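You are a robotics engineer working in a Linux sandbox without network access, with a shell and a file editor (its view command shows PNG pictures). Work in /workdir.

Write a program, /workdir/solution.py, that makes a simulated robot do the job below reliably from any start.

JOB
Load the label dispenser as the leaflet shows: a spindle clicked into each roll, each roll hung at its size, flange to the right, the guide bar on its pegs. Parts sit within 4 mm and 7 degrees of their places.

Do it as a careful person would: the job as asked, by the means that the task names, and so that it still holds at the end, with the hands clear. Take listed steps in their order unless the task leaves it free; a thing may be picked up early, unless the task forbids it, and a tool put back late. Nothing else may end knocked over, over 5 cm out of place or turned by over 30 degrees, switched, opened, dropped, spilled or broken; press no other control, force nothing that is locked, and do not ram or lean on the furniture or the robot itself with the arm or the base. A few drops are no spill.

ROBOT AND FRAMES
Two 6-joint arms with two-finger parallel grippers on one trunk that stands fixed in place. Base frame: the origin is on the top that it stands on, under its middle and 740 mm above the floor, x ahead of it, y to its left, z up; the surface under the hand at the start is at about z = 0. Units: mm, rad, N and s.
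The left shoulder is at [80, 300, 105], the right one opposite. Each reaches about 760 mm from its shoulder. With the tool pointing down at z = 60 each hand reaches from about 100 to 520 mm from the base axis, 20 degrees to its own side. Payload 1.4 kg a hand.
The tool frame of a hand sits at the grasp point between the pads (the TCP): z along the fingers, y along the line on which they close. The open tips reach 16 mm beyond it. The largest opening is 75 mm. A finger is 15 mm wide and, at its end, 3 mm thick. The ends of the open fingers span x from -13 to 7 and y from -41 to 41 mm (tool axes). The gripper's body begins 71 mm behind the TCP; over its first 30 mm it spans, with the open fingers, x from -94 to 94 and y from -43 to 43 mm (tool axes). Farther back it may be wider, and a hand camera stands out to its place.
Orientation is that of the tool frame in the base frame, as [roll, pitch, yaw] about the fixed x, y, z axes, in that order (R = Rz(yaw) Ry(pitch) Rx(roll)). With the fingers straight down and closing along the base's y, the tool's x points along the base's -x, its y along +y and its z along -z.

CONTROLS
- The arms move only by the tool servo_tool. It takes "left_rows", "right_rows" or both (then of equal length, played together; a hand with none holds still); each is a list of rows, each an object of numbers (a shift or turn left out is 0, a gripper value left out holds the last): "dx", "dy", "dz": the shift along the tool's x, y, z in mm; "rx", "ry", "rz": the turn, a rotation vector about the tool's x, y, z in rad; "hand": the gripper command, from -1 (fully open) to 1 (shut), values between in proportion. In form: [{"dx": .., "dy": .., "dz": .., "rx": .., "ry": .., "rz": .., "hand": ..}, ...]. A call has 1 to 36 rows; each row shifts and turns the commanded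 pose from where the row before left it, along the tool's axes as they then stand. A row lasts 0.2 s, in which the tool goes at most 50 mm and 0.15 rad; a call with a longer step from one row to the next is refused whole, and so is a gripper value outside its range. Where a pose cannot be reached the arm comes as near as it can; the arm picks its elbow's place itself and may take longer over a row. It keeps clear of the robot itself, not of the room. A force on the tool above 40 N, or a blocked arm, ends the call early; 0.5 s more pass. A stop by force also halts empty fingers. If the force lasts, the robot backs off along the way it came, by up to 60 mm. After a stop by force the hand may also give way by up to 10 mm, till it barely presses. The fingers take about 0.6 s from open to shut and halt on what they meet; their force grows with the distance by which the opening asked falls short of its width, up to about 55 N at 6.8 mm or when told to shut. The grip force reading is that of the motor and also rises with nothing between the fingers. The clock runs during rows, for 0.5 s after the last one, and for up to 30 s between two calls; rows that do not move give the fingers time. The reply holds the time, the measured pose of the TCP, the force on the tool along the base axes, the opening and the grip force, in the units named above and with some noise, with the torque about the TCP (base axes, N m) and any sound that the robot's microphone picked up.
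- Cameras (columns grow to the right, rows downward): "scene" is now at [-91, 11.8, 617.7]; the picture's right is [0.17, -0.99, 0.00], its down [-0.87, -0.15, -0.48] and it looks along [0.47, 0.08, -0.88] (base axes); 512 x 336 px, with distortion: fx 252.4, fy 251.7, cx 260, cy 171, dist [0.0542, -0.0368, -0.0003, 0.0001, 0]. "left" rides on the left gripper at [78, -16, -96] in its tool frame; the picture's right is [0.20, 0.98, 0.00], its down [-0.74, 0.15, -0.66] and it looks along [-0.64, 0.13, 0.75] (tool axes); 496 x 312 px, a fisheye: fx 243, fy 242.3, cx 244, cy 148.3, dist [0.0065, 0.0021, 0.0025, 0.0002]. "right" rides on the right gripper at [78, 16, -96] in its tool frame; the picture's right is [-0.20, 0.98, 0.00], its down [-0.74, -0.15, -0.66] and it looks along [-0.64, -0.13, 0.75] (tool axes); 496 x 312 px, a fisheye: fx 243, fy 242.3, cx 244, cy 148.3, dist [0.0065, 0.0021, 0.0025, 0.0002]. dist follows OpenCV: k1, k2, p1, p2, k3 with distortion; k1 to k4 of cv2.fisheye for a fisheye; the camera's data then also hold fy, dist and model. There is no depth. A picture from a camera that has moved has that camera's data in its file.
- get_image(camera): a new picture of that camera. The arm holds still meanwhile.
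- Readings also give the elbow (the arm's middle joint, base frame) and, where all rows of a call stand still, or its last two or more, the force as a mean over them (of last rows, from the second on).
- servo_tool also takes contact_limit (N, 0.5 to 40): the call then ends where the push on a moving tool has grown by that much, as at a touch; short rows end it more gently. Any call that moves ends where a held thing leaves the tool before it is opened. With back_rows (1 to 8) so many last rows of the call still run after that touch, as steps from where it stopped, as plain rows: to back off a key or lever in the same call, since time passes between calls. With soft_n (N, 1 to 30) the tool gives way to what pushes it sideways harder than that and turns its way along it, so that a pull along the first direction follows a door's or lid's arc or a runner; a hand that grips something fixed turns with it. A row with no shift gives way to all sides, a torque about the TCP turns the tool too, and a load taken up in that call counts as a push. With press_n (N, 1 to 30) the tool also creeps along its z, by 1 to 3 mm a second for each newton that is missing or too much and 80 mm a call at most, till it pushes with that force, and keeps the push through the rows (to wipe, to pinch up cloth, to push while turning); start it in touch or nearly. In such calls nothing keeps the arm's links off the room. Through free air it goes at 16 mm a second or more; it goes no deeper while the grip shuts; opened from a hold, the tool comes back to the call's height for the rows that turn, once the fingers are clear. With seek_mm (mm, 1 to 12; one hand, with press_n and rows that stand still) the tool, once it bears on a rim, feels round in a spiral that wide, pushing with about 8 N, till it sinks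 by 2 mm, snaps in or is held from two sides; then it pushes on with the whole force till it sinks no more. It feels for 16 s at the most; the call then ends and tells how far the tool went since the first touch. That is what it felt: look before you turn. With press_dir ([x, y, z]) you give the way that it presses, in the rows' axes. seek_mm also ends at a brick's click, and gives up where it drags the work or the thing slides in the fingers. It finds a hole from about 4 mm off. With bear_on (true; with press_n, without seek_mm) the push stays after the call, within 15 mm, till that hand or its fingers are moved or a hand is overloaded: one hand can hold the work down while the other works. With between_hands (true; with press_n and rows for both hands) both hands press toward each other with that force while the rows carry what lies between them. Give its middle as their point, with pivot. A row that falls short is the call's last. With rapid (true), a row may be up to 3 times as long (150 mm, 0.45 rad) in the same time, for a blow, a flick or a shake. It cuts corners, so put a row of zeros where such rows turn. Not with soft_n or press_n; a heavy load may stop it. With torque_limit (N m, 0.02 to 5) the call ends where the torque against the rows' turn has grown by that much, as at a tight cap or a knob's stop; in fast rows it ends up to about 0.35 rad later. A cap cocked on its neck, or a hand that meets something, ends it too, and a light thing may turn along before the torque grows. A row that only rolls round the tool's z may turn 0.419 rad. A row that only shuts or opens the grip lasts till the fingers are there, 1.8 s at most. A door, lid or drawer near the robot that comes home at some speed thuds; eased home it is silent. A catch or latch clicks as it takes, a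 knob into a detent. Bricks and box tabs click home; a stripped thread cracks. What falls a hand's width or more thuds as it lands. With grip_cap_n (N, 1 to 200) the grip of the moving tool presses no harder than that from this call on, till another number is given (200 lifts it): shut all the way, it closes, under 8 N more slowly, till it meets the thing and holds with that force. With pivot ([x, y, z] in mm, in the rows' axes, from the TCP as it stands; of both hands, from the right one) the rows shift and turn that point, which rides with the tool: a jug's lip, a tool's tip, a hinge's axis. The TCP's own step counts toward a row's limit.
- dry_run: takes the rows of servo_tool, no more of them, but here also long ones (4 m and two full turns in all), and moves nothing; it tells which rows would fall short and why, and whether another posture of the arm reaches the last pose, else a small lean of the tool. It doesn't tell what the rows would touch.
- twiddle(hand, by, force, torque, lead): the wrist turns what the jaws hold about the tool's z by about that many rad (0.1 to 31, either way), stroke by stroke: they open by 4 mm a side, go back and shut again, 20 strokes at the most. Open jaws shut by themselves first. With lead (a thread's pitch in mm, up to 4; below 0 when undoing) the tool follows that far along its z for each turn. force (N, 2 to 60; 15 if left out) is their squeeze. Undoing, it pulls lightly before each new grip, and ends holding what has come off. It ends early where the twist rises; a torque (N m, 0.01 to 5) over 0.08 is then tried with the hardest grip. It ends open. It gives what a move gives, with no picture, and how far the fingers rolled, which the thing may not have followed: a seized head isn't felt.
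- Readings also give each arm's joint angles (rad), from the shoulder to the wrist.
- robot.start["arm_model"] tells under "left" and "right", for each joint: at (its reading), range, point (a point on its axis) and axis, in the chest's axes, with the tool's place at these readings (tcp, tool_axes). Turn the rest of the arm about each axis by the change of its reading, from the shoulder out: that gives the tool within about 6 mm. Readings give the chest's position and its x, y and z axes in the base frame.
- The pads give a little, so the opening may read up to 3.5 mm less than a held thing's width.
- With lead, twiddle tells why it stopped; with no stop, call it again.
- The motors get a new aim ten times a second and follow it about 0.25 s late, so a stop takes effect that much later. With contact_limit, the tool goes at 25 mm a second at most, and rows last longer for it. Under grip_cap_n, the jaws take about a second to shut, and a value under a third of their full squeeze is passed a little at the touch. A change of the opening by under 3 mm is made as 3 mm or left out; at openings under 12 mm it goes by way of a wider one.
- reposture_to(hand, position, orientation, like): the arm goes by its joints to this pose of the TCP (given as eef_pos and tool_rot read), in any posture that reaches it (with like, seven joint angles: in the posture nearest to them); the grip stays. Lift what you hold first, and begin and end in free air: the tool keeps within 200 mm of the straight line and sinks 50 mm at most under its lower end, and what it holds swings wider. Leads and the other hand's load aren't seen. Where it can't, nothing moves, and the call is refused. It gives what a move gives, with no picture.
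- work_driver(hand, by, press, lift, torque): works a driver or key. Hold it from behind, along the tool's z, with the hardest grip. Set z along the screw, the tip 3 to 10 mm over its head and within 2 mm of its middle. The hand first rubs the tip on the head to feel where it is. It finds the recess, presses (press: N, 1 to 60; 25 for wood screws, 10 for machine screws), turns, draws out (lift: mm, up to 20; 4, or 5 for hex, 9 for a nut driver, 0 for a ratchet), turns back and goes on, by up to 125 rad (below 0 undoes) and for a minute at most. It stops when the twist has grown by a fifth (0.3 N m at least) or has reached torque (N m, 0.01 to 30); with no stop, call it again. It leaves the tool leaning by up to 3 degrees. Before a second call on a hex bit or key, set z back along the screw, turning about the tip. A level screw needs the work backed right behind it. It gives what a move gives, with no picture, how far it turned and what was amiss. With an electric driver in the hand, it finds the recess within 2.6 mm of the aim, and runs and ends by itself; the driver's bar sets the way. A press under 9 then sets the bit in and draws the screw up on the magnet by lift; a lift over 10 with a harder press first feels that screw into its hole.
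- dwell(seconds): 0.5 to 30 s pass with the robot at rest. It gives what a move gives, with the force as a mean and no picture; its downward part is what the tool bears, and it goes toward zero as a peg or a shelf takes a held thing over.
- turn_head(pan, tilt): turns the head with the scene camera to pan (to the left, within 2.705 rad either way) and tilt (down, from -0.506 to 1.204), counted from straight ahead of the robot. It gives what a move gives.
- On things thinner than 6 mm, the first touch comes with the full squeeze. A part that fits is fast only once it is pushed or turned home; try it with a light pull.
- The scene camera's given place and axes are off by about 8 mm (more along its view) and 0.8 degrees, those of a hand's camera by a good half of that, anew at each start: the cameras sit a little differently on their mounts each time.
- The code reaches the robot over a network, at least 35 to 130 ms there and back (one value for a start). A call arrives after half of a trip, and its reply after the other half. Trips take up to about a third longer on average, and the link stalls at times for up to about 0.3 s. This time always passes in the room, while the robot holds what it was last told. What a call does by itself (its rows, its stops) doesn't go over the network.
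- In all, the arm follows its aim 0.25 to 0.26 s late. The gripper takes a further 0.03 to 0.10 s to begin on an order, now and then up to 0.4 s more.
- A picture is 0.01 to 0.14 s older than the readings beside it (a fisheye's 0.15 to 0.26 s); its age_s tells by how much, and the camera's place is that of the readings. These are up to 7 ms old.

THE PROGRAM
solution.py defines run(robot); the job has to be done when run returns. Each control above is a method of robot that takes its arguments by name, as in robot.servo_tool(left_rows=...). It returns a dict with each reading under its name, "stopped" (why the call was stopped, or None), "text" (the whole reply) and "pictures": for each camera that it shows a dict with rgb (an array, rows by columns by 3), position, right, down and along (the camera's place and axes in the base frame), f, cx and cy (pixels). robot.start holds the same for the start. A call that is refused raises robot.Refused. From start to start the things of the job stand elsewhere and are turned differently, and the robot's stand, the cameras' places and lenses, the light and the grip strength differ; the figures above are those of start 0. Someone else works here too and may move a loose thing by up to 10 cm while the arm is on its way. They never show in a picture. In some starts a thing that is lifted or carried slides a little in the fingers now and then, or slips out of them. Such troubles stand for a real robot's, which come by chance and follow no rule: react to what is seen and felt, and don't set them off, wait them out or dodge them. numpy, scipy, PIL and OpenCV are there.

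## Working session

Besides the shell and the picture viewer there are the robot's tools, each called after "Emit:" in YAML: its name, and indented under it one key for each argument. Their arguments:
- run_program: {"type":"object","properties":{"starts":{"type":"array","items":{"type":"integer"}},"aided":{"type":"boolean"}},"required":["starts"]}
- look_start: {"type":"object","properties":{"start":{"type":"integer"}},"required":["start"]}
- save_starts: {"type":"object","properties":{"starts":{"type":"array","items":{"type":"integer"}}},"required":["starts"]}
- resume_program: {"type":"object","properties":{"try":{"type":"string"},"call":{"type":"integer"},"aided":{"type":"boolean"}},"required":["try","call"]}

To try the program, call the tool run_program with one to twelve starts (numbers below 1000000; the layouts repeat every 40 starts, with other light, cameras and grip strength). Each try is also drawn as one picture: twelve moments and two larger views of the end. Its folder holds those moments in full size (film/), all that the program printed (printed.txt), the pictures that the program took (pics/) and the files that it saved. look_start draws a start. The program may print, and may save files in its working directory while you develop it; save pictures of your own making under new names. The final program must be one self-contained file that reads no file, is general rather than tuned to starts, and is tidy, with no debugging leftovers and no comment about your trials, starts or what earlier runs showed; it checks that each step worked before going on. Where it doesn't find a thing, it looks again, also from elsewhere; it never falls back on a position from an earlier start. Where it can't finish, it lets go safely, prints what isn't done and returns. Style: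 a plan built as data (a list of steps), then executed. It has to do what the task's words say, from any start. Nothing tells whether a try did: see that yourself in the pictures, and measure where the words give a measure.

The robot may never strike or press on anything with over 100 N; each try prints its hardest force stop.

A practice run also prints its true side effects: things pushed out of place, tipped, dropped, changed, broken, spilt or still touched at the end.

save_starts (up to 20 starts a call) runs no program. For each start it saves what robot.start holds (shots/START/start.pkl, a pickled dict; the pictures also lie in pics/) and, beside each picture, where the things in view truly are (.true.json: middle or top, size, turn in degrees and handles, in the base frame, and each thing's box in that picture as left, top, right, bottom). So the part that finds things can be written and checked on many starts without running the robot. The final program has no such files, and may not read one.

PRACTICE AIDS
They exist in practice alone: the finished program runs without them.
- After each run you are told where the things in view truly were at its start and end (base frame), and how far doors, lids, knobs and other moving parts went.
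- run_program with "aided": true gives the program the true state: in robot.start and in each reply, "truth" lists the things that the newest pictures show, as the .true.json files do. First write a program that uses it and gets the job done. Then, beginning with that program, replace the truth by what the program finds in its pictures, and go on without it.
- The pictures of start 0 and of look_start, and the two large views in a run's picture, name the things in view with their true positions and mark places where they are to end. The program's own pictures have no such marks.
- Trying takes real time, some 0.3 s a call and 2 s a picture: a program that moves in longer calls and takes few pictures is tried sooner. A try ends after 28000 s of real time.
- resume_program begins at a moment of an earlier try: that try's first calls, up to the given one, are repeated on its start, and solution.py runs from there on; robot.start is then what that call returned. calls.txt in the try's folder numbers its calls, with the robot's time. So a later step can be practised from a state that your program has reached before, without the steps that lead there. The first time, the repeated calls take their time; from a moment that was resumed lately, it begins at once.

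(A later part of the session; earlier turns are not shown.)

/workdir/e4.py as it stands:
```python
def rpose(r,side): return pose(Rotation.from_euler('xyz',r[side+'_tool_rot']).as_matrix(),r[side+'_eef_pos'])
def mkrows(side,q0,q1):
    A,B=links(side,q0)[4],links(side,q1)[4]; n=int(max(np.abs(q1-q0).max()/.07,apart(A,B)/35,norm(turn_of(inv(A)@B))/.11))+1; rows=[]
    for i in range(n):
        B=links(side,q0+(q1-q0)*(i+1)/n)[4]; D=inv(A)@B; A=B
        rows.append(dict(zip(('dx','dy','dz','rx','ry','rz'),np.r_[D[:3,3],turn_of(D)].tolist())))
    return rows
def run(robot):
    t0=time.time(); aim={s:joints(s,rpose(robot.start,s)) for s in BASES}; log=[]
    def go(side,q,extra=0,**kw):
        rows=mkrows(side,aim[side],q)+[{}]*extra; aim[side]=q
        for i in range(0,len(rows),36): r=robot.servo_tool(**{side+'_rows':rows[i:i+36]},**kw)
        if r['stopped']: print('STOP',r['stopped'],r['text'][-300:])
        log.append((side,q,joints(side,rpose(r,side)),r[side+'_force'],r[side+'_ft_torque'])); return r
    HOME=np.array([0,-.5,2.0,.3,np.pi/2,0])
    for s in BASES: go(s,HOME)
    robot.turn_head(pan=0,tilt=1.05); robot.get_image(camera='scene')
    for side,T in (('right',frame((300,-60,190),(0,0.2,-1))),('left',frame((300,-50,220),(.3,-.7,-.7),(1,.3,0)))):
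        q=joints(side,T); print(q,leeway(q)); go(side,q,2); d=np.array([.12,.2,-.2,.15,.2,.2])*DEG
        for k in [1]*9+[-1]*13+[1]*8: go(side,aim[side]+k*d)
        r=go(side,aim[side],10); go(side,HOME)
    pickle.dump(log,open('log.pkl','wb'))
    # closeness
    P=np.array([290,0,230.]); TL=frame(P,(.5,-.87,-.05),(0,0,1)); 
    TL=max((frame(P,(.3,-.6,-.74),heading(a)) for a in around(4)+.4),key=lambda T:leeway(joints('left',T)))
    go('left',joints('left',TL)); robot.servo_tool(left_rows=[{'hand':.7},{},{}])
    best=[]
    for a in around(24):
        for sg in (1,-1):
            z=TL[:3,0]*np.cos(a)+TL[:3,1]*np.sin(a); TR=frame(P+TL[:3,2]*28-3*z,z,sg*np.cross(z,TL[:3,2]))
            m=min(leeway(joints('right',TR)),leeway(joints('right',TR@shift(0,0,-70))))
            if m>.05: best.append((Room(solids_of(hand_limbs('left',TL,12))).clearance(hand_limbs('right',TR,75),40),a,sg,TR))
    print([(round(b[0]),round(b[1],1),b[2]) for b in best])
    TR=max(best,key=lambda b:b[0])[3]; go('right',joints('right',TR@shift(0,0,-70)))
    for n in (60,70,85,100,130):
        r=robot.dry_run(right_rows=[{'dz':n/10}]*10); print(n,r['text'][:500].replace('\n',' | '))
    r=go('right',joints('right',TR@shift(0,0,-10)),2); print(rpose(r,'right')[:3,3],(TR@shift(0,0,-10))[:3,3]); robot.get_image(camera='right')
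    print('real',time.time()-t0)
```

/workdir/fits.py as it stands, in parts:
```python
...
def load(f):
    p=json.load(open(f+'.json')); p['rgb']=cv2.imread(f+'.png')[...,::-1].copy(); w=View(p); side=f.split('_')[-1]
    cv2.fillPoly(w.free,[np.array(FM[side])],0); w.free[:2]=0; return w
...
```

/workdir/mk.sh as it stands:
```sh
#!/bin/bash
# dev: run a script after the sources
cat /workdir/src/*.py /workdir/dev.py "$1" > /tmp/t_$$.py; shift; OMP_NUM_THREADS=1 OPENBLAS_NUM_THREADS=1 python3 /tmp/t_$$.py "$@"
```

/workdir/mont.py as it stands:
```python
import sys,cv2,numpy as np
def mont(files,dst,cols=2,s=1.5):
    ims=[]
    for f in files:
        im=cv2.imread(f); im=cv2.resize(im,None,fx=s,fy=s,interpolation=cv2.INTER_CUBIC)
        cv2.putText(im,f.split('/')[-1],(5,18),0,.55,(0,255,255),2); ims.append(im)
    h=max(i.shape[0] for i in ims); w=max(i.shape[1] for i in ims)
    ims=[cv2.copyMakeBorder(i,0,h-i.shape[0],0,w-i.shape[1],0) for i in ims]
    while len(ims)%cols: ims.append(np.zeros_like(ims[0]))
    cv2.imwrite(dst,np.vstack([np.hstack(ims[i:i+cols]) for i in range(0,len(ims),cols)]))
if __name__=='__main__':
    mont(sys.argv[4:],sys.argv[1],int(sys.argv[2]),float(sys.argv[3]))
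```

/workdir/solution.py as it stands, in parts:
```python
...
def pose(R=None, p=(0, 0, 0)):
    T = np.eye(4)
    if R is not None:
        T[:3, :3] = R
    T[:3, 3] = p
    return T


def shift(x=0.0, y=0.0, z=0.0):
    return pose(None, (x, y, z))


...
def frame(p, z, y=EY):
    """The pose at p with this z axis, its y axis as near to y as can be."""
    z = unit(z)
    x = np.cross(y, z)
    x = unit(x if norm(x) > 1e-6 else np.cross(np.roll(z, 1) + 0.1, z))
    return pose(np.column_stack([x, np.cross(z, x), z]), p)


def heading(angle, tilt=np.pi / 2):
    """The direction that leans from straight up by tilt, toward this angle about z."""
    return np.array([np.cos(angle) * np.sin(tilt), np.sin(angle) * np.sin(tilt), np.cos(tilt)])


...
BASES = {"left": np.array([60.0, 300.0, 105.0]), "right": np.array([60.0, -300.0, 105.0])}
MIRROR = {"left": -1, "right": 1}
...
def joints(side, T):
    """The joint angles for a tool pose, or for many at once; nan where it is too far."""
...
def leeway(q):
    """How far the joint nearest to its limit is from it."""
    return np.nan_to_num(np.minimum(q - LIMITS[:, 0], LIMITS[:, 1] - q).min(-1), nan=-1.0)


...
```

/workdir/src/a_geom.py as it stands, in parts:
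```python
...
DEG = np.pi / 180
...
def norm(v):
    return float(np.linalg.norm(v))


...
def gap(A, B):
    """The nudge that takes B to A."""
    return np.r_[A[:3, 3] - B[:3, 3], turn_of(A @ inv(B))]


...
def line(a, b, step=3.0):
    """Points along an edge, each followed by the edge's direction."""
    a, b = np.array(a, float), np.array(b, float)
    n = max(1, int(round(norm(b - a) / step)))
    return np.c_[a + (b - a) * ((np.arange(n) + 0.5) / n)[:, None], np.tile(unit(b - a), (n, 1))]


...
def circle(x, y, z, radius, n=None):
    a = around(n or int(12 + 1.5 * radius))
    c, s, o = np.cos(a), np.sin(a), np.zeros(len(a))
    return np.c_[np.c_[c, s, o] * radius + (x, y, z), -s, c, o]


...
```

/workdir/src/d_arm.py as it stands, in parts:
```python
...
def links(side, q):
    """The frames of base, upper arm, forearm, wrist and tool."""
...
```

Emit:
run_program:
  starts: [1,10,34]

```text
start 1: the program ran to its end; ended at 93 s after 80 calls; force stops 0; side effects: none; picture: runs/007_start1/film.png
truly, at the start (base frame, mm): dispenser base middle [366.0, 94.0, 32.0], turned -107.0 degrees; label roll middle [367.0, 401.0, 10.0], turned -74.0 degrees; label roll middle [386.0, 287.0, 28.0], turned -57.0 degrees; label roll middle [249.0, 349.0, 23.0], turned 23.0 degrees; guide bar middle [181.0, 119.0, 6.0], turned -67.0 degrees; roll spindle middle [225.0, -110.0, 28.0], turned 76.0 degrees; roll spindle middle [303.0, -129.0, 28.0], turned 76.0 degrees; roll spindle middle [381.0, -148.0, 28.0], turned 76.0 degrees; cone holder middle [400.0, -272.0, 21.0], turned -90.0 degrees; cone holder middle [315.0, -272.0, 21.0], turned -90.0 degrees; cone dish middle [399.0, -355.0, 6.0], turned -90.0 degrees; loading block middle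 [310.0, 305.0, 9.0], turned -90.0 degrees; cone dish middle [307.0, -355.0, 6.0], turned -90.0 degrees; cone holder middle [230.0, -272.0, 21.0], turned -90.0 degrees; spindle block middle [303.0, -129.0, 9.0], turned -104.0 degrees; cone dish middle [215.0, -355.0, 6.0], turned -90.0 degrees
truly, at the end (base frame, mm): dispenser base middle [366.0, 94.0, 32.0], turned -107.0 degrees; label roll middle [367.0, 401.0, 10.0], turned -74.0 degrees; label roll middle [386.0, 287.0, 28.0], turned -57.0 degrees; label roll middle [249.0, 349.0, 23.0], turned 23.0 degrees; guide bar middle [181.0, 119.0, 6.0], turned -67.0 degrees; roll spindle middle [225.0, -110.0, 28.0], turned 76.0 degrees; roll spindle middle [303.0, -129.0, 28.0], turned 76.0 degrees; roll spindle middle [381.0, -148.0, 28.0], turned 76.0 degrees; spindle block middle [303.0, -129.0, 9.0], turned -104.0 degrees; cone holder middle [315.0, -272.0, 21.0], turned -90.0 degrees; cone holder middle [230.0, -272.0, 21.0], turned -90.0 degrees; cone holder middle [400.0, -272.0, 21.0], turned -90.0 degrees; label dispenser leaflet middle [581.0, 124.0, 133.0], turned -90.0 degrees; loading block middle [310.0, 305.0, 9.0], turned -90.0 degrees; cone dish middle [307.0, -355.0, 6.0], turned -90.0 degrees; cone dish middle [215.0, -355.0, 6.0], turned -90.0 degrees
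[0.63 0.31 1.22 1.5  1.41 0.64] 0.03973254735383569
[ 0.93  0.04  1.58  0.7   1.39 -0.24] 0.8300761257194844
[(12, np.float64(1.8), 1), (23, np.float64(1.8), -1), (10, np.float64(2.1), 1), (10, np.float64(2.4), 1), (10, np.float64(2.6), 1), (10, np.float64(2.9), 1), (10, np.float64(3.1), 1)]
60 every row is in reach
70 every row is in reach
85 every row is in reach
100 every row is in reach
130 right hand would fall short: row 10 (row 10: joint 6 at its end (1 is at the shoulder); short by 8.0 mm and 0.0 rad; no clear posture reaches the last pose from here; it does with the tool turned by [-0.07, 0.157, 0.192] rad about the base axes)
[299.  -28.1 222.5] [298.5  -26.9  217.46]
real 63.85866975784302

start 10: the program ran to its end; ended at 93 s after 80 calls; force stops 0; side effects: none; picture: runs/007_start10/film.png
truly, at the start (base frame, mm): dispenser base middle [308.0, -78.0, 32.0], turned -90.0 degrees; label roll middle [244.0, 197.0, 28.0], turned -75.0 degrees; label roll middle [371.0, 171.0, 19.0], turned -48.0 degrees; label roll middle [142.0, 160.0, 28.0], turned 48.0 degrees; guide bar middle [191.0, -27.0, 6.0], turned -84.0 degrees; roll spindle middle [264.0, -362.0, 15.0], turned -93.0 degrees; roll spindle middle [361.0, -353.0, 15.0], turned -109.0 degrees; roll spindle middle [472.0, -316.0, 15.0], turned 19.0 degrees; spindle block middle [310.0, -250.0, 9.0], turned -90.0 degrees; cone holder middle [400.0, -422.0, 21.0], turned -90.0 degrees; cone holder middle [315.0, -422.0, 21.0], turned -90.0 degrees; loading block middle [244.0, 197.0, 9.0], turned -75.0 degrees; cone holder middle [230.0, -422.0, 21.0], turned -90.0 degrees; cone dish middle [399.0, -505.0, 6.0], turned -90.0 degrees; cone dish middle [307.0, -505.0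, 6.0], turned -90.0 degrees; label dispenser leaflet middle [574.0, -50.0, 133.0], turned -90.0 degrees
truly, at the end (base frame, mm): dispenser base middle [308.0, -78.0, 32.0], turned -90.0 degrees; label roll middle [244.0, 197.0, 28.0], turned -75.0 degrees; label roll middle [371.0, 171.0, 19.0], turned -48.0 degrees; label roll middle [142.0, 160.0, 28.0], turned 48.0 degrees; guide bar middle [191.0, -27.0, 6.0], turned -84.0 degrees; roll spindle middle [264.0, -362.0, 15.0], turned -93.0 degrees; roll spindle middle [361.0, -353.0, 15.0], turned -109.0 degrees; roll spindle middle [472.0, -316.0, 15.0], turned 19.0 degrees; loading block middle [244.0, 197.0, 9.0], turned -75.0 degrees; label dispenser leaflet middle [574.0, -50.0, 133.0], turned -90.0 degrees; spindle block middle [310.0, -250.0, 9.0], turned -90.0 degrees; cone holder middle [315.0, -422.0, 21.0], turned -90.0 degrees; cone holder middle [230.0, -422.0, 21.0], turned -90.0 degrees
[0.63 0.31 1.22 1.5  1.41 0.64] 0.03973254735383569
[ 0.93  0.04  1.58  0.7   1.39 -0.24] 0.8300761257194844
[(12, np.float64(1.8), 1), (23, np.float64(1.8), -1), (10, np.float64(2.1), 1), (10, np.float64(2.4), 1), (10, np.float64(2.6), 1), (10, np.float64(2.9), 1), (10, np.float64(3.1), 1)]
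60 every row is in reach
70 every row is in reach
85 every row is in reach
100 every row is in reach
130 right hand would fall short: row 10 (row 10: joint 6 at its end (1 is at the shoulder); short by 7.0 mm and 0.0 rad; no clear posture reaches the last pose from here; it does with the tool turned by [-0.087, 0.157, 0.192] rad about the base axes)
[296.8 -27.3 223.5] [298.5  -26.9  217.46]
real 68.31800627708435

start 34: the program ran to its end; ended at 94 s after 80 calls; force stops 0; side effects: none; picture: runs/007_start34/film.png
truly, at the start (base frame, mm): dispenser base middle [268.0, 139.0, 32.0], turned -92.0 degrees; label roll middle [302.0, 379.0, 28.0], turned -80.0 degrees; label roll middle [393.0, 368.0, 28.0], turned -67.0 degrees; label roll middle [223.0, 365.0, 28.0], turned 20.0 degrees; guide bar middle [137.0, 56.0, 6.0], turned 91.0 degrees; roll spindle middle [88.0, -78.0, 15.0], turned -110.0 degrees; roll spindle middle [253.0, -138.0, 15.0], turned -102.0 degrees; roll spindle middle [373.0, 20.0, 15.0], turned 145.0 degrees; cone dish middle [399.0, -305.0, 6.0], turned -90.0 degrees; cone holder middle [400.0, -222.0, 21.0], turned -90.0 degrees; cone dish middle [307.0, -305.0, 6.0], turned -90.0 degrees; cone holder middle [315.0, -222.0, 21.0], turned -90.0 degrees; loading block middle [302.0, 379.0, 9.0], turned -80.0 degrees; cone holder middle [230.0, -222.0, 21.0], turned -90.0 degrees; thread stand leaflet middle [584.0, -400.0, 133.0], turned -90.0 degrees; cone dish middle [215.0, -305.0, 6.0], turned -90.0 degrees
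truly, at the end (base frame, mm): dispenser base middle [268.0, 139.0, 32.0], turned -92.0 degrees; label roll middle [302.0, 379.0, 28.0], turned -80.0 degrees; label roll middle [393.0, 368.0, 28.0], turned -67.0 degrees; label roll middle [223.0, 365.0, 28.0], turned 20.0 degrees; guide bar middle [137.0, 56.0, 6.0], turned 91.0 degrees; roll spindle middle [88.0, -78.0, 15.0], turned -110.0 degrees; roll spindle middle [253.0, -138.0, 15.0], turned -102.0 degrees; roll spindle middle [373.0, 20.0, 15.0], turned 145.0 degrees; spindle block middle [310.0, -50.0, 9.0], turned -90.0 degrees; cone holder middle [315.0, -222.0, 21.0], turned -90.0 degrees; cone holder middle [230.0, -222.0, 21.0], turned -90.0 degrees; cone holder middle [400.0, -222.0, 21.0], turned -90.0 degrees; label dispenser leaflet middle [561.0, 149.0, 133.0], turned -90.0 degrees; cone dish middle [307.0, -305.0, 6.0], turned -90.0 degrees; cone dish middle [215.0, -305.0, 6.0], turned -90.0 degrees; cone dish middle [399.0, -305.0, 6.0], turned -90.0 degrees
[0.63 0.31 1.22 1.5  1.41 0.64] 0.03973254735383569
[ 0.93  0.04  1.58  0.7   1.39 -0.24] 0.8300761257194844
[(12, np.float64(1.8), 1), (23, np.float64(1.8), -1), (10, np.float64(2.1), 1), (10, np.float64(2.4), 1), (10, np.float64(2.6), 1), (10, np.float64(2.9), 1), (10, np.float64(3.1), 1)]
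60 every row is in reach
70 every row is in reach
85 every row is in reach
100 every row is in reach
130 right hand would fall short: row 10 (row 10: joint 6 at its end (1 is at the shoulder); short by 7.0 mm and 0.0 rad; no clear posture reaches the last pose from here; it does with the tool turned by [-0.087, 0.157, 0.192] rad about the base axes)
[297.2 -28.  223.3] [298.5  -26.9  217.46]
real 66.13187456130981
```

```bash
cd /workdir && cat > x.py <<'E'
im=np.full((900,1800,3),255,np.uint8)
for n,(s,col) in enumerate(((1,(255,0,0)),(10,(0,150,0)),(34,(0,0,255)))):
    log=pickle.load(open(f'runs/007_start{s}/log.pkl','rb'))
    for b,i0 in enumerate((2,35)):
        L=log[i0:i0+32]; a=np.array([l[1] for l in L]); q=np.array([l[2] for l in L])
        for j in range(6):
            x=(a[:,j]-a[0,j])/DEG; y=(q[:,j]-a[0,j])/DEG; o=np.array([150+300*j,225+450*b])
            P=(np.c_[x*70,-y*70]+o).astype(int)
            cv2.line(im,tuple(o+[-140,140]),tuple(o+[140,-140]),(200,200,200),1)
            cv2.polylines(im,[P.reshape(-1,1,2)],False,col,1)
            for p in P: cv2.circle(im,tuple(p.tolist()),2,col,-1)
            cv2.circle(im,tuple(P[0].tolist()),6,col,1)
        e=(a-q)/DEG; print(s,b,'first',e[0],'up',e[9],'down',e[22],'up',e[30],'wait',e[31]-e[30])
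cv2.imwrite('v/a.png',im)
E
./mk.sh x.py; python3 mont.py v/b.png 4 .95 runs/007_start{1,10,34}/pics/*[1-9]_scene.png runs/007_start1/pics/0[78]*_right.png
```

```text
1 0 first [ 0.34  0.44 -0.35  0.14 -0.44  0.37] up [ 0.35  0.56 -0.65  0.37  0.62  0.46] down [-0.22 -0.84  0.7  -0.55 -0.37 -0.32] up [ 0.35  0.51 -0.42  0.19  0.41  0.39] wait [-0.01 -0.02  0.05 -0.03 -0.   -0.01]
1 1 first [ 0.3   0.38 -0.14 -0.18 -0.38 -0.15] up [ 0.22  0.58 -0.85  0.59  0.26  0.5 ] down [-0.4  -0.58  0.41 -0.31 -0.47 -0.35] up [ 0.2   0.42 -0.54  0.14  0.18  0.3 ] wait [-0.02 -0.04  0.09 -0.05 -0.01 -0.01]
10 0 first [ 0.09  0.49 -0.56  0.39 -0.36  0.23] up [ 0.15  0.51 -0.6   0.22  0.58  0.26] down [-0.3  -0.5   0.06 -0.22 -0.61 -0.31] up [ 0.17  0.31 -0.19 -0.04  0.27  0.17] wait [-0.04  0.06 -0.09  0.12 -0.07 -0.03]
10 1 first [ 0.41  0.8  -0.95  0.6  -0.03 -0.33] up [ 0.35  0.55 -0.51  0.32  0.62  0.54] down [-0.26 -0.85  0.94 -1.01 -0.41 -0.29] up [ 0.34  0.61 -0.69  0.33  0.52  0.3 ] wait [-0.03  0.04 -0.03  0.07 -0.06 -0.04]
34 0 first [ 0.21  0.95 -1.18  0.71 -0.62  0.27] up [ 0.22  0.3  -0.38  0.12  0.35  0.59] down [-0.38 -0.56  0.33 -0.22 -0.82 -0.61] up [ 0.28  0.83 -0.69  0.49  0.51  0.42] wait [-0.01 -0.01  0.02 -0.   -0.   -0.01]
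34 1 first [ 0.18  0.67 -1.    0.68 -0.32 -0.22] up [ 0.39  0.98 -1.41  0.99  0.52  0.37] down [-0.18 -0.9   0.76 -0.83 -0.19 -0.23] up [ 0.42  0.51 -0.79  0.49  0.72  0.44] wait [-0.03 -0.03  0.08 -0.04 -0.02 -0.02][ WARN:0@0.028] global loadsave.cpp:275 findDecoder imread_('runs/007_start1/pics/0[78]*_right.png'): can't open/read file: check file path/integrity
Traceback (most recent call last):
  File "/workdir/mont.py", line 12, in <module>
    mont(sys.argv[4:],sys.argv[1],int(sys.argv[2]),float(sys.argv[3]))
    ~~~~^^^^^^^^^^^^^^^^^^^^^^^^^^^^^^^^^^^^^^^^^^^^^^^^^^^^^^^^^^^^^^
  File "/workdir/mont.py", line 5, in mont
    im=cv2.imread(f); im=cv2.resize(im,None,fx=s,fy=s,interpolation=cv2.INTER_CUBIC)
                         ~~~~~~~~~~^^^^^^^^^^^^^^^^^^^^^^^^^^^^^^^^^^^^^^^^^^^^^^^^^
cv2.error: OpenCV(4.12.0) /io/opencv/modules/imgproc/src/resize.cpp:4208: error: (-215:Assertion failed) !ssize.empty() in function 'resize'
```

View /workdir/v/a.png

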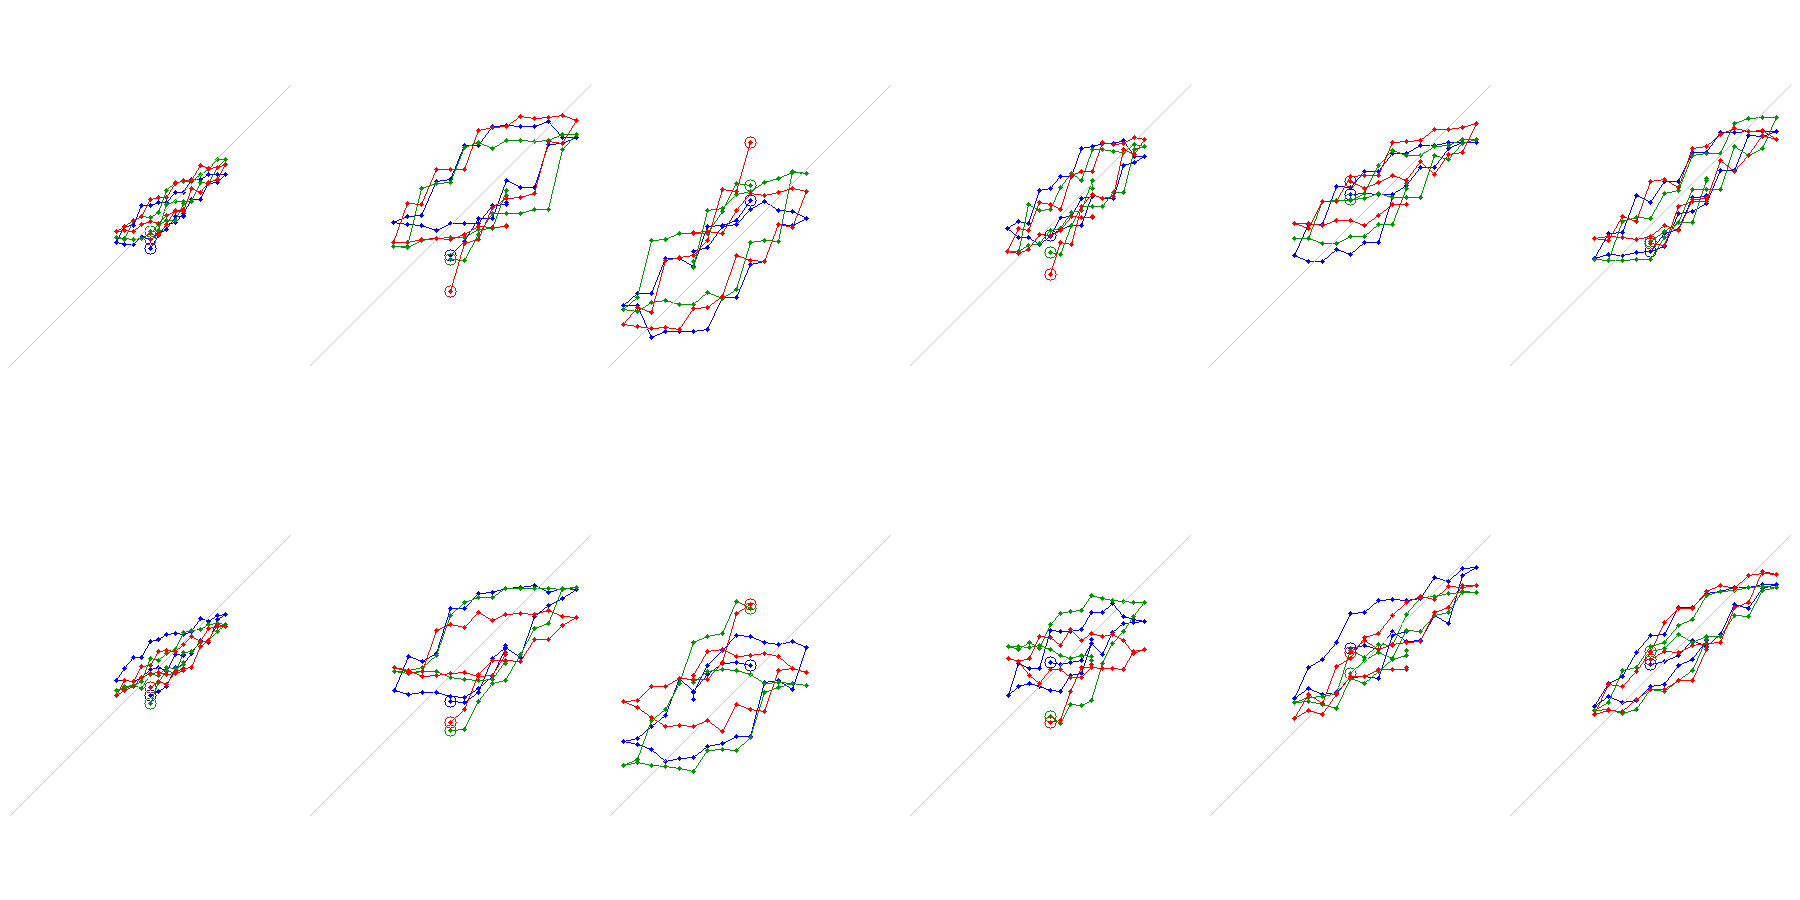

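View /workdir/v/b.png

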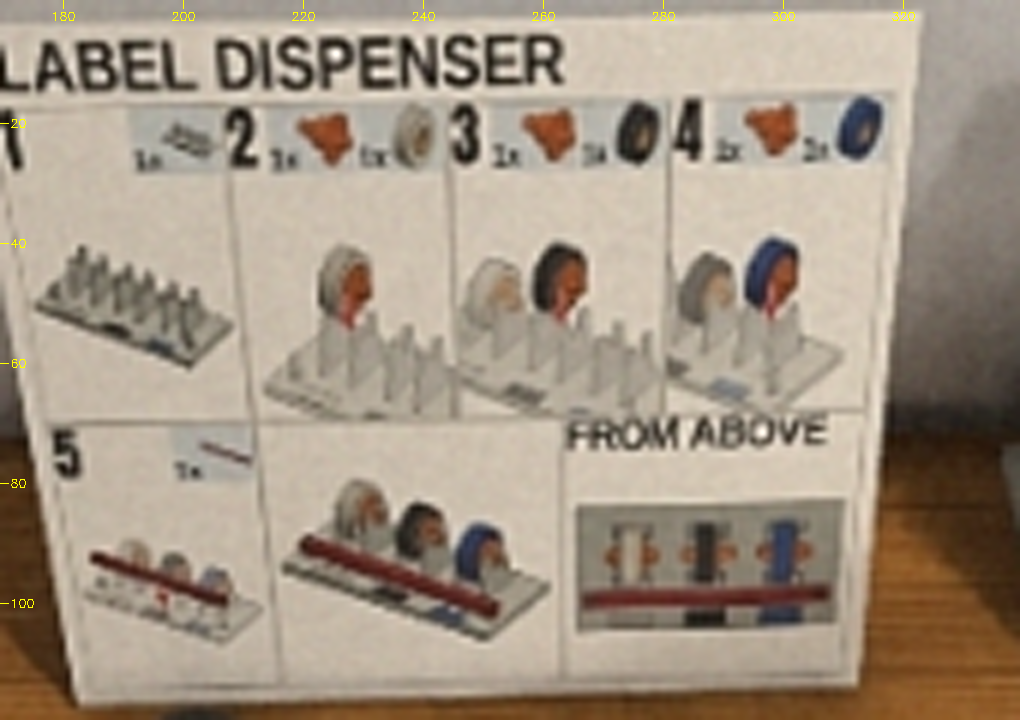

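```bash
cd /workdir && cat > x.py <<'E'
for s,b,side in ((34,35,'left'),(10,2,'right')):
    log=pickle.load(open(f'runs/007_start{s}/log.pkl','rb')); L=log[b:b+24]
    for p,l in zip(L,L[1:]):
        a,q=l[1],l[2]; g=gap(links(side,q)[4],links(side,a)[4]); 
        print((q-p[2])/DEG,(a-q)/DEG,g[:3].round(1),l[3],l[4])
    print()
E
./mk.sh x.py; ls runs/007_start1/pics; head -5 runs/007_start1/calls.txt | cut -c1-300
```

```text
[ 0.08  0.19 -0.12  0.02  0.17  0.11] [ 0.21  0.69 -1.09  0.81 -0.29 -0.13] [ 1.   2.5 -0.6] [-2.4, 3.8, -2.8] [-0.04, -0.04, 0.02]
[-0.05  0.49 -0.7   0.42 -0.13 -0.01] [ 0.38  0.39 -0.58  0.53  0.04  0.07] [2.  1.9 0.1] [-2.0, 4.4, -4.0] [-0.06, -0.05, 0.01]
[ 0.19  0.2  -0.25  0.34  0.08  0.09] [ 0.31  0.39 -0.54  0.34  0.17  0.18] [1.  1.9 0. ] [-1.1, 4.2, -3.5] [-0.05, -0.07, -0.09]
[ 0.05  0.01 -0.01 -0.01  0.03  0.03] [ 0.38  0.59 -0.73  0.5   0.33  0.35] [1.  2.3 0.5] [-1.2, 3.3, -3.0] [-0.04, -0.07, -0.03]
[ 0.01 -0.01  0.01 -0.    0.01  0.01] [ 0.49  0.8  -0.94  0.65  0.52  0.54] [1.  2.9 1. ] [-1.4, 4.6, -2.1] [-0.04, -0.03, -0.03]
[ 0.3   0.31 -0.11 -0.01  0.42  0.51] [ 0.31  0.69 -1.03  0.81  0.3   0.23] [ 0.6  1.9 -0. ] [-2.1, 4.0, -2.7] [-0.04, -0.03, -0.05]
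[ 0.09 -0.    0.   -0.01  0.06  0.06] [ 0.35  0.89 -1.24  0.97  0.44  0.37] [0.3 2.2 0.4] [-3.1, 2.4, -1.3] [-0.06, -0.05, -0.07]
[ 0.22  0.21 -0.2   0.26  0.31  0.44] [ 0.24  0.89 -1.23  0.86  0.33  0.12] [-0.4  2.2  0.1] [-1.2, 2.4, -1.1] [-0.01, -0.03, -0.08]
[-0.03  0.11 -0.02  0.03  0.01 -0.04] [ 0.39  0.98 -1.41  0.99  0.52  0.37] [ 0.1  2.7 -0.1] [-2.1, 4.0, -2.8] [-0.02, -0.04, -0.04]
[-0.    0.02 -0.07 -0.06 -0.03  0.02] [ 0.27  0.76 -1.14  0.9   0.35  0.14] [ 0.1  1.8 -0.1] [-1.8, 3.4, -3.0] [-0.06, -0.05, -0.06]
[-0.02  0.07 -0.14  0.19  0.01 -0.04] [ 0.17  0.48 -0.8   0.56  0.14 -0.02] [ 0.   1.4 -0.6] [-2.4, 3.2, -3.4] [-0.02, -0.05, -0.01]
[-0.19 -0.05 -0.14  0.1  -0.19 -0.19] [ 0.24  0.33 -0.46  0.32  0.12 -0.03] [0.7 1.4 0.1] [0.1, -2.0, 0.8] [0.01, 0.04, 0.06]
[ 0.07  0.01  0.02 -0.03  0.05  0.05] [ 0.05  0.13 -0.28  0.2  -0.13 -0.28] [ 0.2  0.6 -0.5] [0.0, 1.2, -1.8] [-0.01, -0.02, 0.03]
[-0.12 -0.02 -0.01  0.04 -0.09 -0.08] [ 0.05 -0.06 -0.07  0.01 -0.24 -0.4 ] [ 0.6  0.5 -0.9] [-1.3, 0.4, -0.3] [-0.06, -0.03, 0.06]
[-0.1  -0.08  0.08 -0.1  -0.19 -0.24] [ 0.03 -0.18  0.06 -0.04 -0.25 -0.36] [ 0.7  0.1 -1.1] [2.8, -5.5, 4.5] [0.07, 0.07, 0.06]
[ 0.02  0.11 -0.14  0.16 -0.25 -0.01] [-0.11 -0.49  0.4  -0.35 -0.2  -0.55] [-0.1 -1.  -1.7] [0.2, -1.8, 1.0] [-0.01, -0.01, 0.07]
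[-0.01 -0.21  0.38 -0.23 -0.06 -0.19] [-0.22 -0.48  0.23 -0.27 -0.34 -0.55] [-0.6 -1.  -2.6] [1.0, -4.0, 2.4] [0.04, 0.03, 0.06]
[-0.2   0.05 -0.07  0.12 -0.31 -0.43] [-0.14 -0.73  0.49 -0.54 -0.23 -0.32] [-0.  -1.  -3.2] [1.2, -2.7, 2.3] [0.05, 0.04, 0.05]
[-0.02 -0.09 -0.04  0.01 -0.11 -0.26] [-0.24 -0.84  0.73 -0.7  -0.32 -0.26] [-0.1 -1.5 -2.8] [2.3, -4.2, 1.7] [0.01, -0.01, 0.09]
[-0.21 -0.58  0.59 -0.32 -0.52 -0.21] [-0.14 -0.46  0.34 -0.53  0.   -0.24] [-1.1 -0.6 -2.2] [0.9, -0.8, 1.1] [0.02, -0.01, -0.02]
[ 0.02 -0.02  0.03 -0.04  0.12  0.02] [-0.28 -0.64  0.51 -0.64 -0.32 -0.46] [-1.  -1.1 -2.7] [1.4, -2.7, 2.0] [0.04, 0.05, 0.01]
[-0.22  0.07 -0.05  0.04 -0.34 -0.43] [-0.18 -0.9   0.76 -0.83 -0.19 -0.23] [-0.2 -1.3 -3.3] [0.3, -1.5, 0.1] [0.02, 0.04, 0.06]
[ 0.08 -0.04  0.05 -0.03  0.11  0.06] [-0.14 -0.66  0.51 -0.65 -0.1  -0.09] [-0.4 -0.8 -2.8] [1.7, -2.1, 2.3] [0.06, 0.03, 0.04]

[ 0.01 -0.02  0.03 -0.03  0.02  0.13] [ 0.2   0.71 -0.79  0.57 -0.18  0.3 ] [ 0.3 -2.1  0.4] [-2.1, -2.1, -1.4] [0.0, -0.05, 0.04]
[ 0.37  0.37 -0.4   0.41  0.08  0.13] [-0.05  0.54 -0.59  0.31 -0.06  0.37] [-1.1 -0.9  0.4] [-3.7, -4.1, -3.3] [0.03, 0.0, 0.03]
[ 0.04  0.31 -0.3   0.27 -0.06  0.47] [ 0.03  0.43 -0.48  0.19  0.2   0.1 ] [-1.3 -0.5  0.5] [-4.3, -2.6, -4.0] [0.03, -0.03, 0.07]
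[0. 0. 0. 0. 0. 0.] [ 0.15  0.63 -0.68  0.34  0.4   0.3 ] [-1.3 -0.9  1. ] [-3.6, -2.8, -2.8] [0.0, 0.0, 0.04]
[0. 0. 0. 0. 0. 0.] [ 0.27  0.83 -0.88  0.49  0.6   0.5 ] [-1.3 -1.2  1.4] [-1.5, -2.0, -1.6] [0.03, 0.01, 0.04]
[ 0.27  0.05 -0.1   0.21  0.6   0.62] [ 0.11  0.98 -0.99  0.43  0.21  0.08] [-1.9 -1.6  1.5] [-3.1, -2.8, -1.4] [0.04, 0.0, 0.02]
[-0.02 -0.   -0.02 -0.   -0.06 -0.13] [ 0.25  1.18 -1.17  0.58  0.46  0.41] [-1.9 -2.   2. ] [-2.2, -2.7, -1.5] [0.05, 0.03, 0.02]
[ 0.23  0.86 -0.81  0.61  0.22  0.09] [ 0.14  0.52 -0.56  0.12  0.44  0.51] [-1.7 -1.1  0.9] [-0.9, -1.7, -2.3] [0.03, -0.01, -0.01]
[ 0.11  0.21 -0.16  0.05  0.06  0.45] [ 0.15  0.51 -0.6   0.22  0.58  0.26] [-1.6 -0.5  0.9] [-4.2, -3.6, -4.5] [0.02, 0.0, 0.03]
[ 0.    0.01 -0.03  0.03  0.    0.  ] [ 0.03  0.31 -0.37  0.05  0.38  0.06] [-1.6 -0.1  0.5] [-4.6, -3.7, -3.3] [0.03, 0.03, 0.06]
[-0.14 -0.08  0.13 -0.11 -0.09 -0.01] [ 0.05  0.19 -0.29  0.01  0.27 -0.13] [-1.1 -0.2  0.1] [-2.1, -2.0, -1.5] [0.03, 0.01, 0.0]
[-0.07 -0.02  0.02  0.   -0.01 -0.07] [-0.    0.01 -0.12 -0.14  0.08 -0.26] [-0.9 -0.2 -0.3] [-2.2, -2.2, -1.9] [0.0, 0.01, -0.05]
[-0.09  0.01 -0.05  0.03 -0.13 -0.43] [-0.03 -0.21  0.13 -0.32  0.01 -0.02] [-0.6 -0.2 -0.5] [-1.7, -0.4, -1.3] [-0.03, -0.01, 0.0]
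[0. 0. 0. 0. 0. 0.] [-0.15 -0.41  0.33 -0.47 -0.19 -0.22] [-0.6  0.1 -0.9] [-1.3, -0.8, -1.8] [0.01, 0.0, -0.03]
[-0.02 -0.12  0.17 -0.43  0.07 -0.03] [-0.25 -0.49  0.36 -0.19 -0.46 -0.4 ] [ 0.5  0.9 -1.6] [3.7, 3.1, 3.1] [-0.04, 0.0, -0.06]
[-0.11  0.09 -0.08  0.09 -0.21 -0.5 ] [-0.25 -0.78  0.65 -0.43 -0.45 -0.1 ] [ 0.7  0.9 -2. ] [-0.8, -0.1, -0.3] [-0.02, -0.03, -0.02]
[-0.32 -0.08  0.13 -0.2  -0.4  -0.04] [-0.06 -0.9   0.72 -0.39 -0.25 -0.25] [ 1.6  0.9 -2.2] [3.8, 3.7, 2.5] [-0.07, 0.04, -0.05]
[-0.06 -0.49  0.66 -0.32 -0.11 -0.36] [-0.11 -0.61  0.25 -0.22 -0.34 -0.1 ] [ 0.7  0.2 -2.6] [4.3, 3.0, 3.8] [-0.08, 0.01, -0.04]
[ 0.01 -0.02  0.03 -0.01  0.    0.01] [-0.24 -0.79  0.42 -0.36 -0.54 -0.31] [ 0.7  0.6 -3. ] [3.7, 2.4, 2.3] [-0.05, 0.01, -0.03]
[-0.06 -0.06 -0.01  0.08 -0.01 -0.06] [-0.3  -0.93  0.63 -0.6  -0.74 -0.45] [ 0.6  0.4 -3. ] [3.7, 3.3, 2.3] [-0.08, 0.03, -0.04]
[-0.27 -0.83  0.99 -0.7  -0.53 -0.56] [-0.16 -0.3  -0.16 -0.05 -0.4  -0.09] [-0.1 -0.3 -2.6] [3.6, 3.4, 3.0] [-0.08, 0.0, -0.08]
[ 0.02  0.   -0.02  0.02  0.    0.02] [-0.3  -0.5   0.06 -0.22 -0.61 -0.31] [-0.2  0.2 -2.9] [2.7, 2.8, 2.8] [-0.02, 0.01, -0.03]
[-0.01 -0.01  0.02 -0.   -0.   -0.01] [-0.17 -0.28 -0.15 -0.07 -0.41 -0.1 ] [-0.2 -0.3 -2.5] [3.1, 2.0, 1.7] [-0.05, 0.01, -0.03]

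000_left.json
000_left.png
000_right.json
000_right.png
000_scene.json
000_scene.png
005_scene.json
005_scene.png
095_right.json
095_right.png
1 4.0 s servo_tool
2 8.0 s servo_tool
3 9.4 s turn_head
4 9.5 s get_image
5 14.1 s servo_tool
```

```bash
cd /workdir && python3 - <<'E'
s=open('e4.py').read(); head=s[:s.index('def run')]
open('e5.py','w').write(head+'''
def run(robot):
    aim={s:joints(s,rpose(robot.start,s)) for s in BASES}; log=[]; Q={}
    def go(goals,extra=0):
        rows={}
        for side,qs in goals.items():
            rows[side]=[]
            for q in qs: rows[side]+=mkrows(side,aim[side],q); aim[side]=q
        n=max(map(len,rows.values()))+extra
        for i in range(0,n,36): r=robot.servo_tool(**{s+'_rows':(v+[{}]*n)[:n][i:i+36] for s,v in rows.items()})
        if r['stopped']: print('STOP',r['stopped'])
        for s in BASES: Q[s]=joints(s,rpose(r,s))
    B=np.array([.2,.3,.28,.2,.25,.2])*DEG; rng=np.random.default_rng(1)
    for trial in range(7):
        while 1:
            t=rng.uniform(0,.6); a=rng.uniform(-.3,.5); sp=rng.uniform(-1.5,1.5); r=rng.uniform(230,300+t*100)
            T={s:frame(BASES[s]*(1,1,0)+r*heading(a*MIRROR[s])+(0,0,170),heading(a*MIRROR[s],np.pi-t),heading(np.pi/2+sp)) for s in BASES}
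            if all(leeway(joints(s,shift(0,0,h)@T[s]))>.05 for s in BASES for h in (0,50)): break
        for mode in 'ABC':
            off=np.r_[rng.normal(0,12,2),50]
            go({s:[joints(s,pose(None,off)@T[s]) if leeway(joints(s,pose(None,off)@T[s]))>0 else joints(s,shift(0,0,50)@T[s])] for s in BASES})
            way={s:np.clip((aim[s]-Q[s])/B,-1,1) for s in BASES}
            for k,h in enumerate((12,6,3,0,0,0)):
                goals={}
                for s in BASES:
                    g=joints(s,shift(0,0,h)@T[s]); e=g-Q[s]
                    new=np.where(np.abs(e)>.06*DEG,np.sign(e),way[s])
                    if mode=='A': goals[s]=[aim[s]+e]
                    if mode=='B': goals[s]=[aim[s]+e+B*(new-way[s])]
                    if mode=='C':
                        c=g if k==0 else aim[s]+e*1.; goals[s]=[c+B*f*np.array([1,1,-1,1,1,1]) for f in (3,-2.2,1.5,-.8,0)]
                    way[s]=new
                go(goals,1)
                for s in BASES: log.append((mode,k,s,gap(links(s,Q[s])[4],shift(0,0,h)@T[s]),aim[s],Q[s]))
    pickle.dump(log,open('log.pkl','wb'))
''')
E
cat src/*.py dev.py e5.py > solution.py
```

```text
(no output)
```

Emit:
run_program:
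  starts: [3,5]

```text
start 3: the program ran to its end; ended at 209 s after 147 calls; force stops 0; side effects: none; picture: runs/008_start3/film.png
truly, at the start (base frame, mm): dispenser base middle [332.0, -29.0, 32.0], turned -94.0 degrees; label roll middle [204.0, 304.0, 10.0], turned 104.0 degrees; label roll middle [286.0, 243.0, 25.0], turned 80.0 degrees; label roll middle [128.0, 196.0, 28.0], turned -114.0 degrees; guide bar middle [172.0, -63.0, 6.0], turned 106.0 degrees; roll spindle middle [183.0, -247.0, 28.0], turned 90.0 degrees; roll spindle middle [263.0, -247.0, 28.0], turned 90.0 degrees; roll spindle middle [343.0, -247.0, 28.0], turned 90.0 degrees; cone holder middle [350.0, -372.0, 21.0], turned -90.0 degrees; spindle block middle [263.0, -247.0, 9.0], turned -90.0 degrees; cone holder middle [265.0, -372.0, 21.0], turned -90.0 degrees; cone dish middle [349.0, -455.0, 6.0], turned -90.0 degrees; loading block middle [235.0, 199.0, 9.0], turned -85.0 degrees; cone dish middle [257.0, -455.0, 6.0], turned -90.0 degrees; cone holder middle [180.0, -372.0, 21.0], turned -90.0 degrees; thread stand leaflet middle [534.0, -550.0, 133.0], turned -90.0 degrees
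truly, at the end (base frame, mm): dispenser base middle [332.0, -29.0, 32.0], turned -94.0 degrees; label roll middle [204.0, 304.0, 10.0], turned 104.0 degrees; label roll middle [286.0, 243.0, 25.0], turned 80.0 degrees; label roll middle [128.0, 196.0, 28.0], turned -114.0 degrees; guide bar middle [172.0, -63.0, 6.0], turned 106.0 degrees; roll spindle middle [183.0, -247.0, 28.0], turned 90.0 degrees; roll spindle middle [263.0, -247.0, 28.0], turned 90.0 degrees; roll spindle middle [343.0, -247.0, 28.0], turned 90.0 degrees; cone holder middle [350.0, -372.0, 21.0], turned -90.0 degrees; cone dish middle [349.0, -455.0, 6.0], turned -90.0 degrees; cone holder middle [265.0, -372.0, 21.0], turned -90.0 degrees; cone dish middle [257.0, -455.0, 6.0], turned -90.0 degrees; spindle block middle [263.0, -247.0, 9.0], turned -90.0 degrees; thread stand leaflet middle [534.0, -550.0, 133.0], turned -90.0 degrees; cone holder middle [180.0, -372.0, 21.0], turned -90.0 degrees; loading block middle [235.0, 199.0, 9.0], turned -85.0 degrees

start 5: the program ran to its end; ended at 216 s after 147 calls; force stops 0; side effects: none; picture: runs/008_start5/film.png
truly, at the start (base frame, mm): dispenser base middle [245.0, -35.0, 32.0], turned -90.0 degrees; label roll middle [273.0, 243.0, 28.0], turned -88.0 degrees; label roll middle [374.0, 67.0, 10.0], turned -151.0 degrees; label roll middle [157.0, 269.0, 24.0], turned 100.0 degrees; guide bar middle [94.0, 59.0, 6.0], turned 99.0 degrees; roll spindle middle [316.0, -269.0, 15.0], turned 21.0 degrees; roll spindle middle [260.0, -200.0, 28.0], turned 90.0 degrees; roll spindle middle [340.0, -200.0, 28.0], turned 90.0 degrees; cone holder middle [350.0, -372.0, 21.0], turned -90.0 degrees; loading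 block middle [273.0, 243.0, 9.0], turned -88.0 degrees; cone holder middle [265.0, -372.0, 21.0], turned -90.0 degrees; spindle block middle [260.0, -200.0, 9.0], turned -90.0 degrees; cone dish middle [349.0, -455.0, 6.0], turned -90.0 degrees; cone dish middle [257.0, -455.0, 6.0], turned -90.0 degrees; cone holder middle [180.0, -372.0, 21.0], turned -90.0 degrees; label dispenser leaflet middle [529.0, 59.0, 133.0], turned -90.0 degrees
truly, at the end (base frame, mm): dispenser base middle [245.0, -35.0, 32.0], turned -90.0 degrees; label roll middle [273.0, 243.0, 28.0], turned -88.0 degrees; label roll middle [374.0, 67.0, 10.0], turned -151.0 degrees; label roll middle [157.0, 269.0, 24.0], turned 100.0 degrees; guide bar middle [94.0, 59.0, 6.0], turned 99.0 degrees; roll spindle middle [316.0, -269.0, 15.0], turned 21.0 degrees; roll spindle middle [260.0, -200.0, 28.0], turned 90.0 degrees; roll spindle middle [340.0, -200.0, 28.0], turned 90.0 degrees; cone holder middle [350.0, -372.0, 21.0], turned -90.0 degrees; cone dish middle [349.0, -455.0, 6.0], turned -90.0 degrees; cone holder middle [265.0, -372.0, 21.0], turned -90.0 degrees; cone dish middle [257.0, -455.0, 6.0], turned -90.0 degrees; loading block middle [273.0, 243.0, 9.0], turned -88.0 degrees; thread stand leaflet middle [534.0, -550.0, 133.0], turned -90.0 degrees; spindle block middle [260.0, -200.0, 9.0], turned -90.0 degrees; cone holder middle [180.0, -372.0, 21.0], turned -90.0 degrees
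```

```bash
cd /workdir; cat > x.py <<'E'
log=sum([pickle.load(open(f,'rb')) for f in glob.glob('runs/008_*/log.pkl')],[])
for m in 'ABC':
    for k in range(6):
        g=np.array([l[3] for l in log if l[0]==m and l[1]==k]); lat=np.hypot(g[:,0],g[:,1]); r=np.linalg.norm(g[:,3:],axis=1)/DEG
        print(m,k,len(g),'lat',np.percentile(lat,[50,80,100]),'z',np.percentile(np.abs(g[:,2]),[50,80,100]),'rot',np.percentile(r,[50,80,100]))
E
./mk.sh x.py
```

```text
A 0 28 lat [2.46 3.43 5.51] z [4.05 5.78 8.6 ] rot [0.71 1.07 1.26]
A 1 28 lat [0.76 1.07 1.96] z [0.65 1.62 4.7 ] rot [0.32 0.48 0.98]
A 2 28 lat [0.63 0.91 1.71] z [0.8  1.66 4.1 ] rot [0.26 0.44 0.66]
A 3 28 lat [0.62 0.96 1.32] z [0.5  1.46 2.7 ] rot [0.25 0.37 0.59]
A 4 28 lat [0.45 0.67 1.43] z [0.4  1.82 2.9 ] rot [0.24 0.37 0.61]
A 5 28 lat [0.35 0.61 1.19] z [0.5  1.56 3.  ] rot [0.22 0.35 0.53]
B 0 28 lat [1.19 2.18 2.84] z [1.35 3.28 5.2 ] rot [0.5  0.63 0.98]
B 1 28 lat [0.9  1.13 1.83] z [0.6  1.32 3.2 ] rot [0.28 0.39 0.76]
B 2 28 lat [0.6  0.84 1.32] z [0.4 1.2 1.8] rot [0.2  0.29 0.45]
B 3 28 lat [0.64 0.89 1.42] z [0.5  1.46 2.8 ] rot [0.31 0.39 0.61]
B 4 28 lat [0.58 0.77 1.38] z [0.6 0.8 2. ] rot [0.23 0.32 0.45]
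B 5 28 lat [0.59 1.22 1.63] z [0.4  1.22 1.9 ] rot [0.19 0.29 0.51]
C 0 28 lat [1.13 1.82 5.15] z [0.65 1.2  2.4 ] rot [0.26 0.44 0.67]
C 1 28 lat [0.7  0.99 2.16] z [0.5  1.26 2.8 ] rot [0.22 0.33 0.52]
C 2 28 lat [0.67 0.99 1.36] z [0.7  1.06 2.7 ] rot [0.25 0.3  0.45]
C 3 28 lat [0.69 0.84 1.42] z [1.1 1.4 2.9] rot [0.26 0.35 0.52]
C 4 28 lat [0.57 1.02 1.63] z [0.55 1.   2.3 ] rot [0.18 0.3  0.48]
C 5 28 lat [0.49 0.92 1.92] z [0.45 0.8  2.3 ] rot [0.19 0.3  0.51]
```

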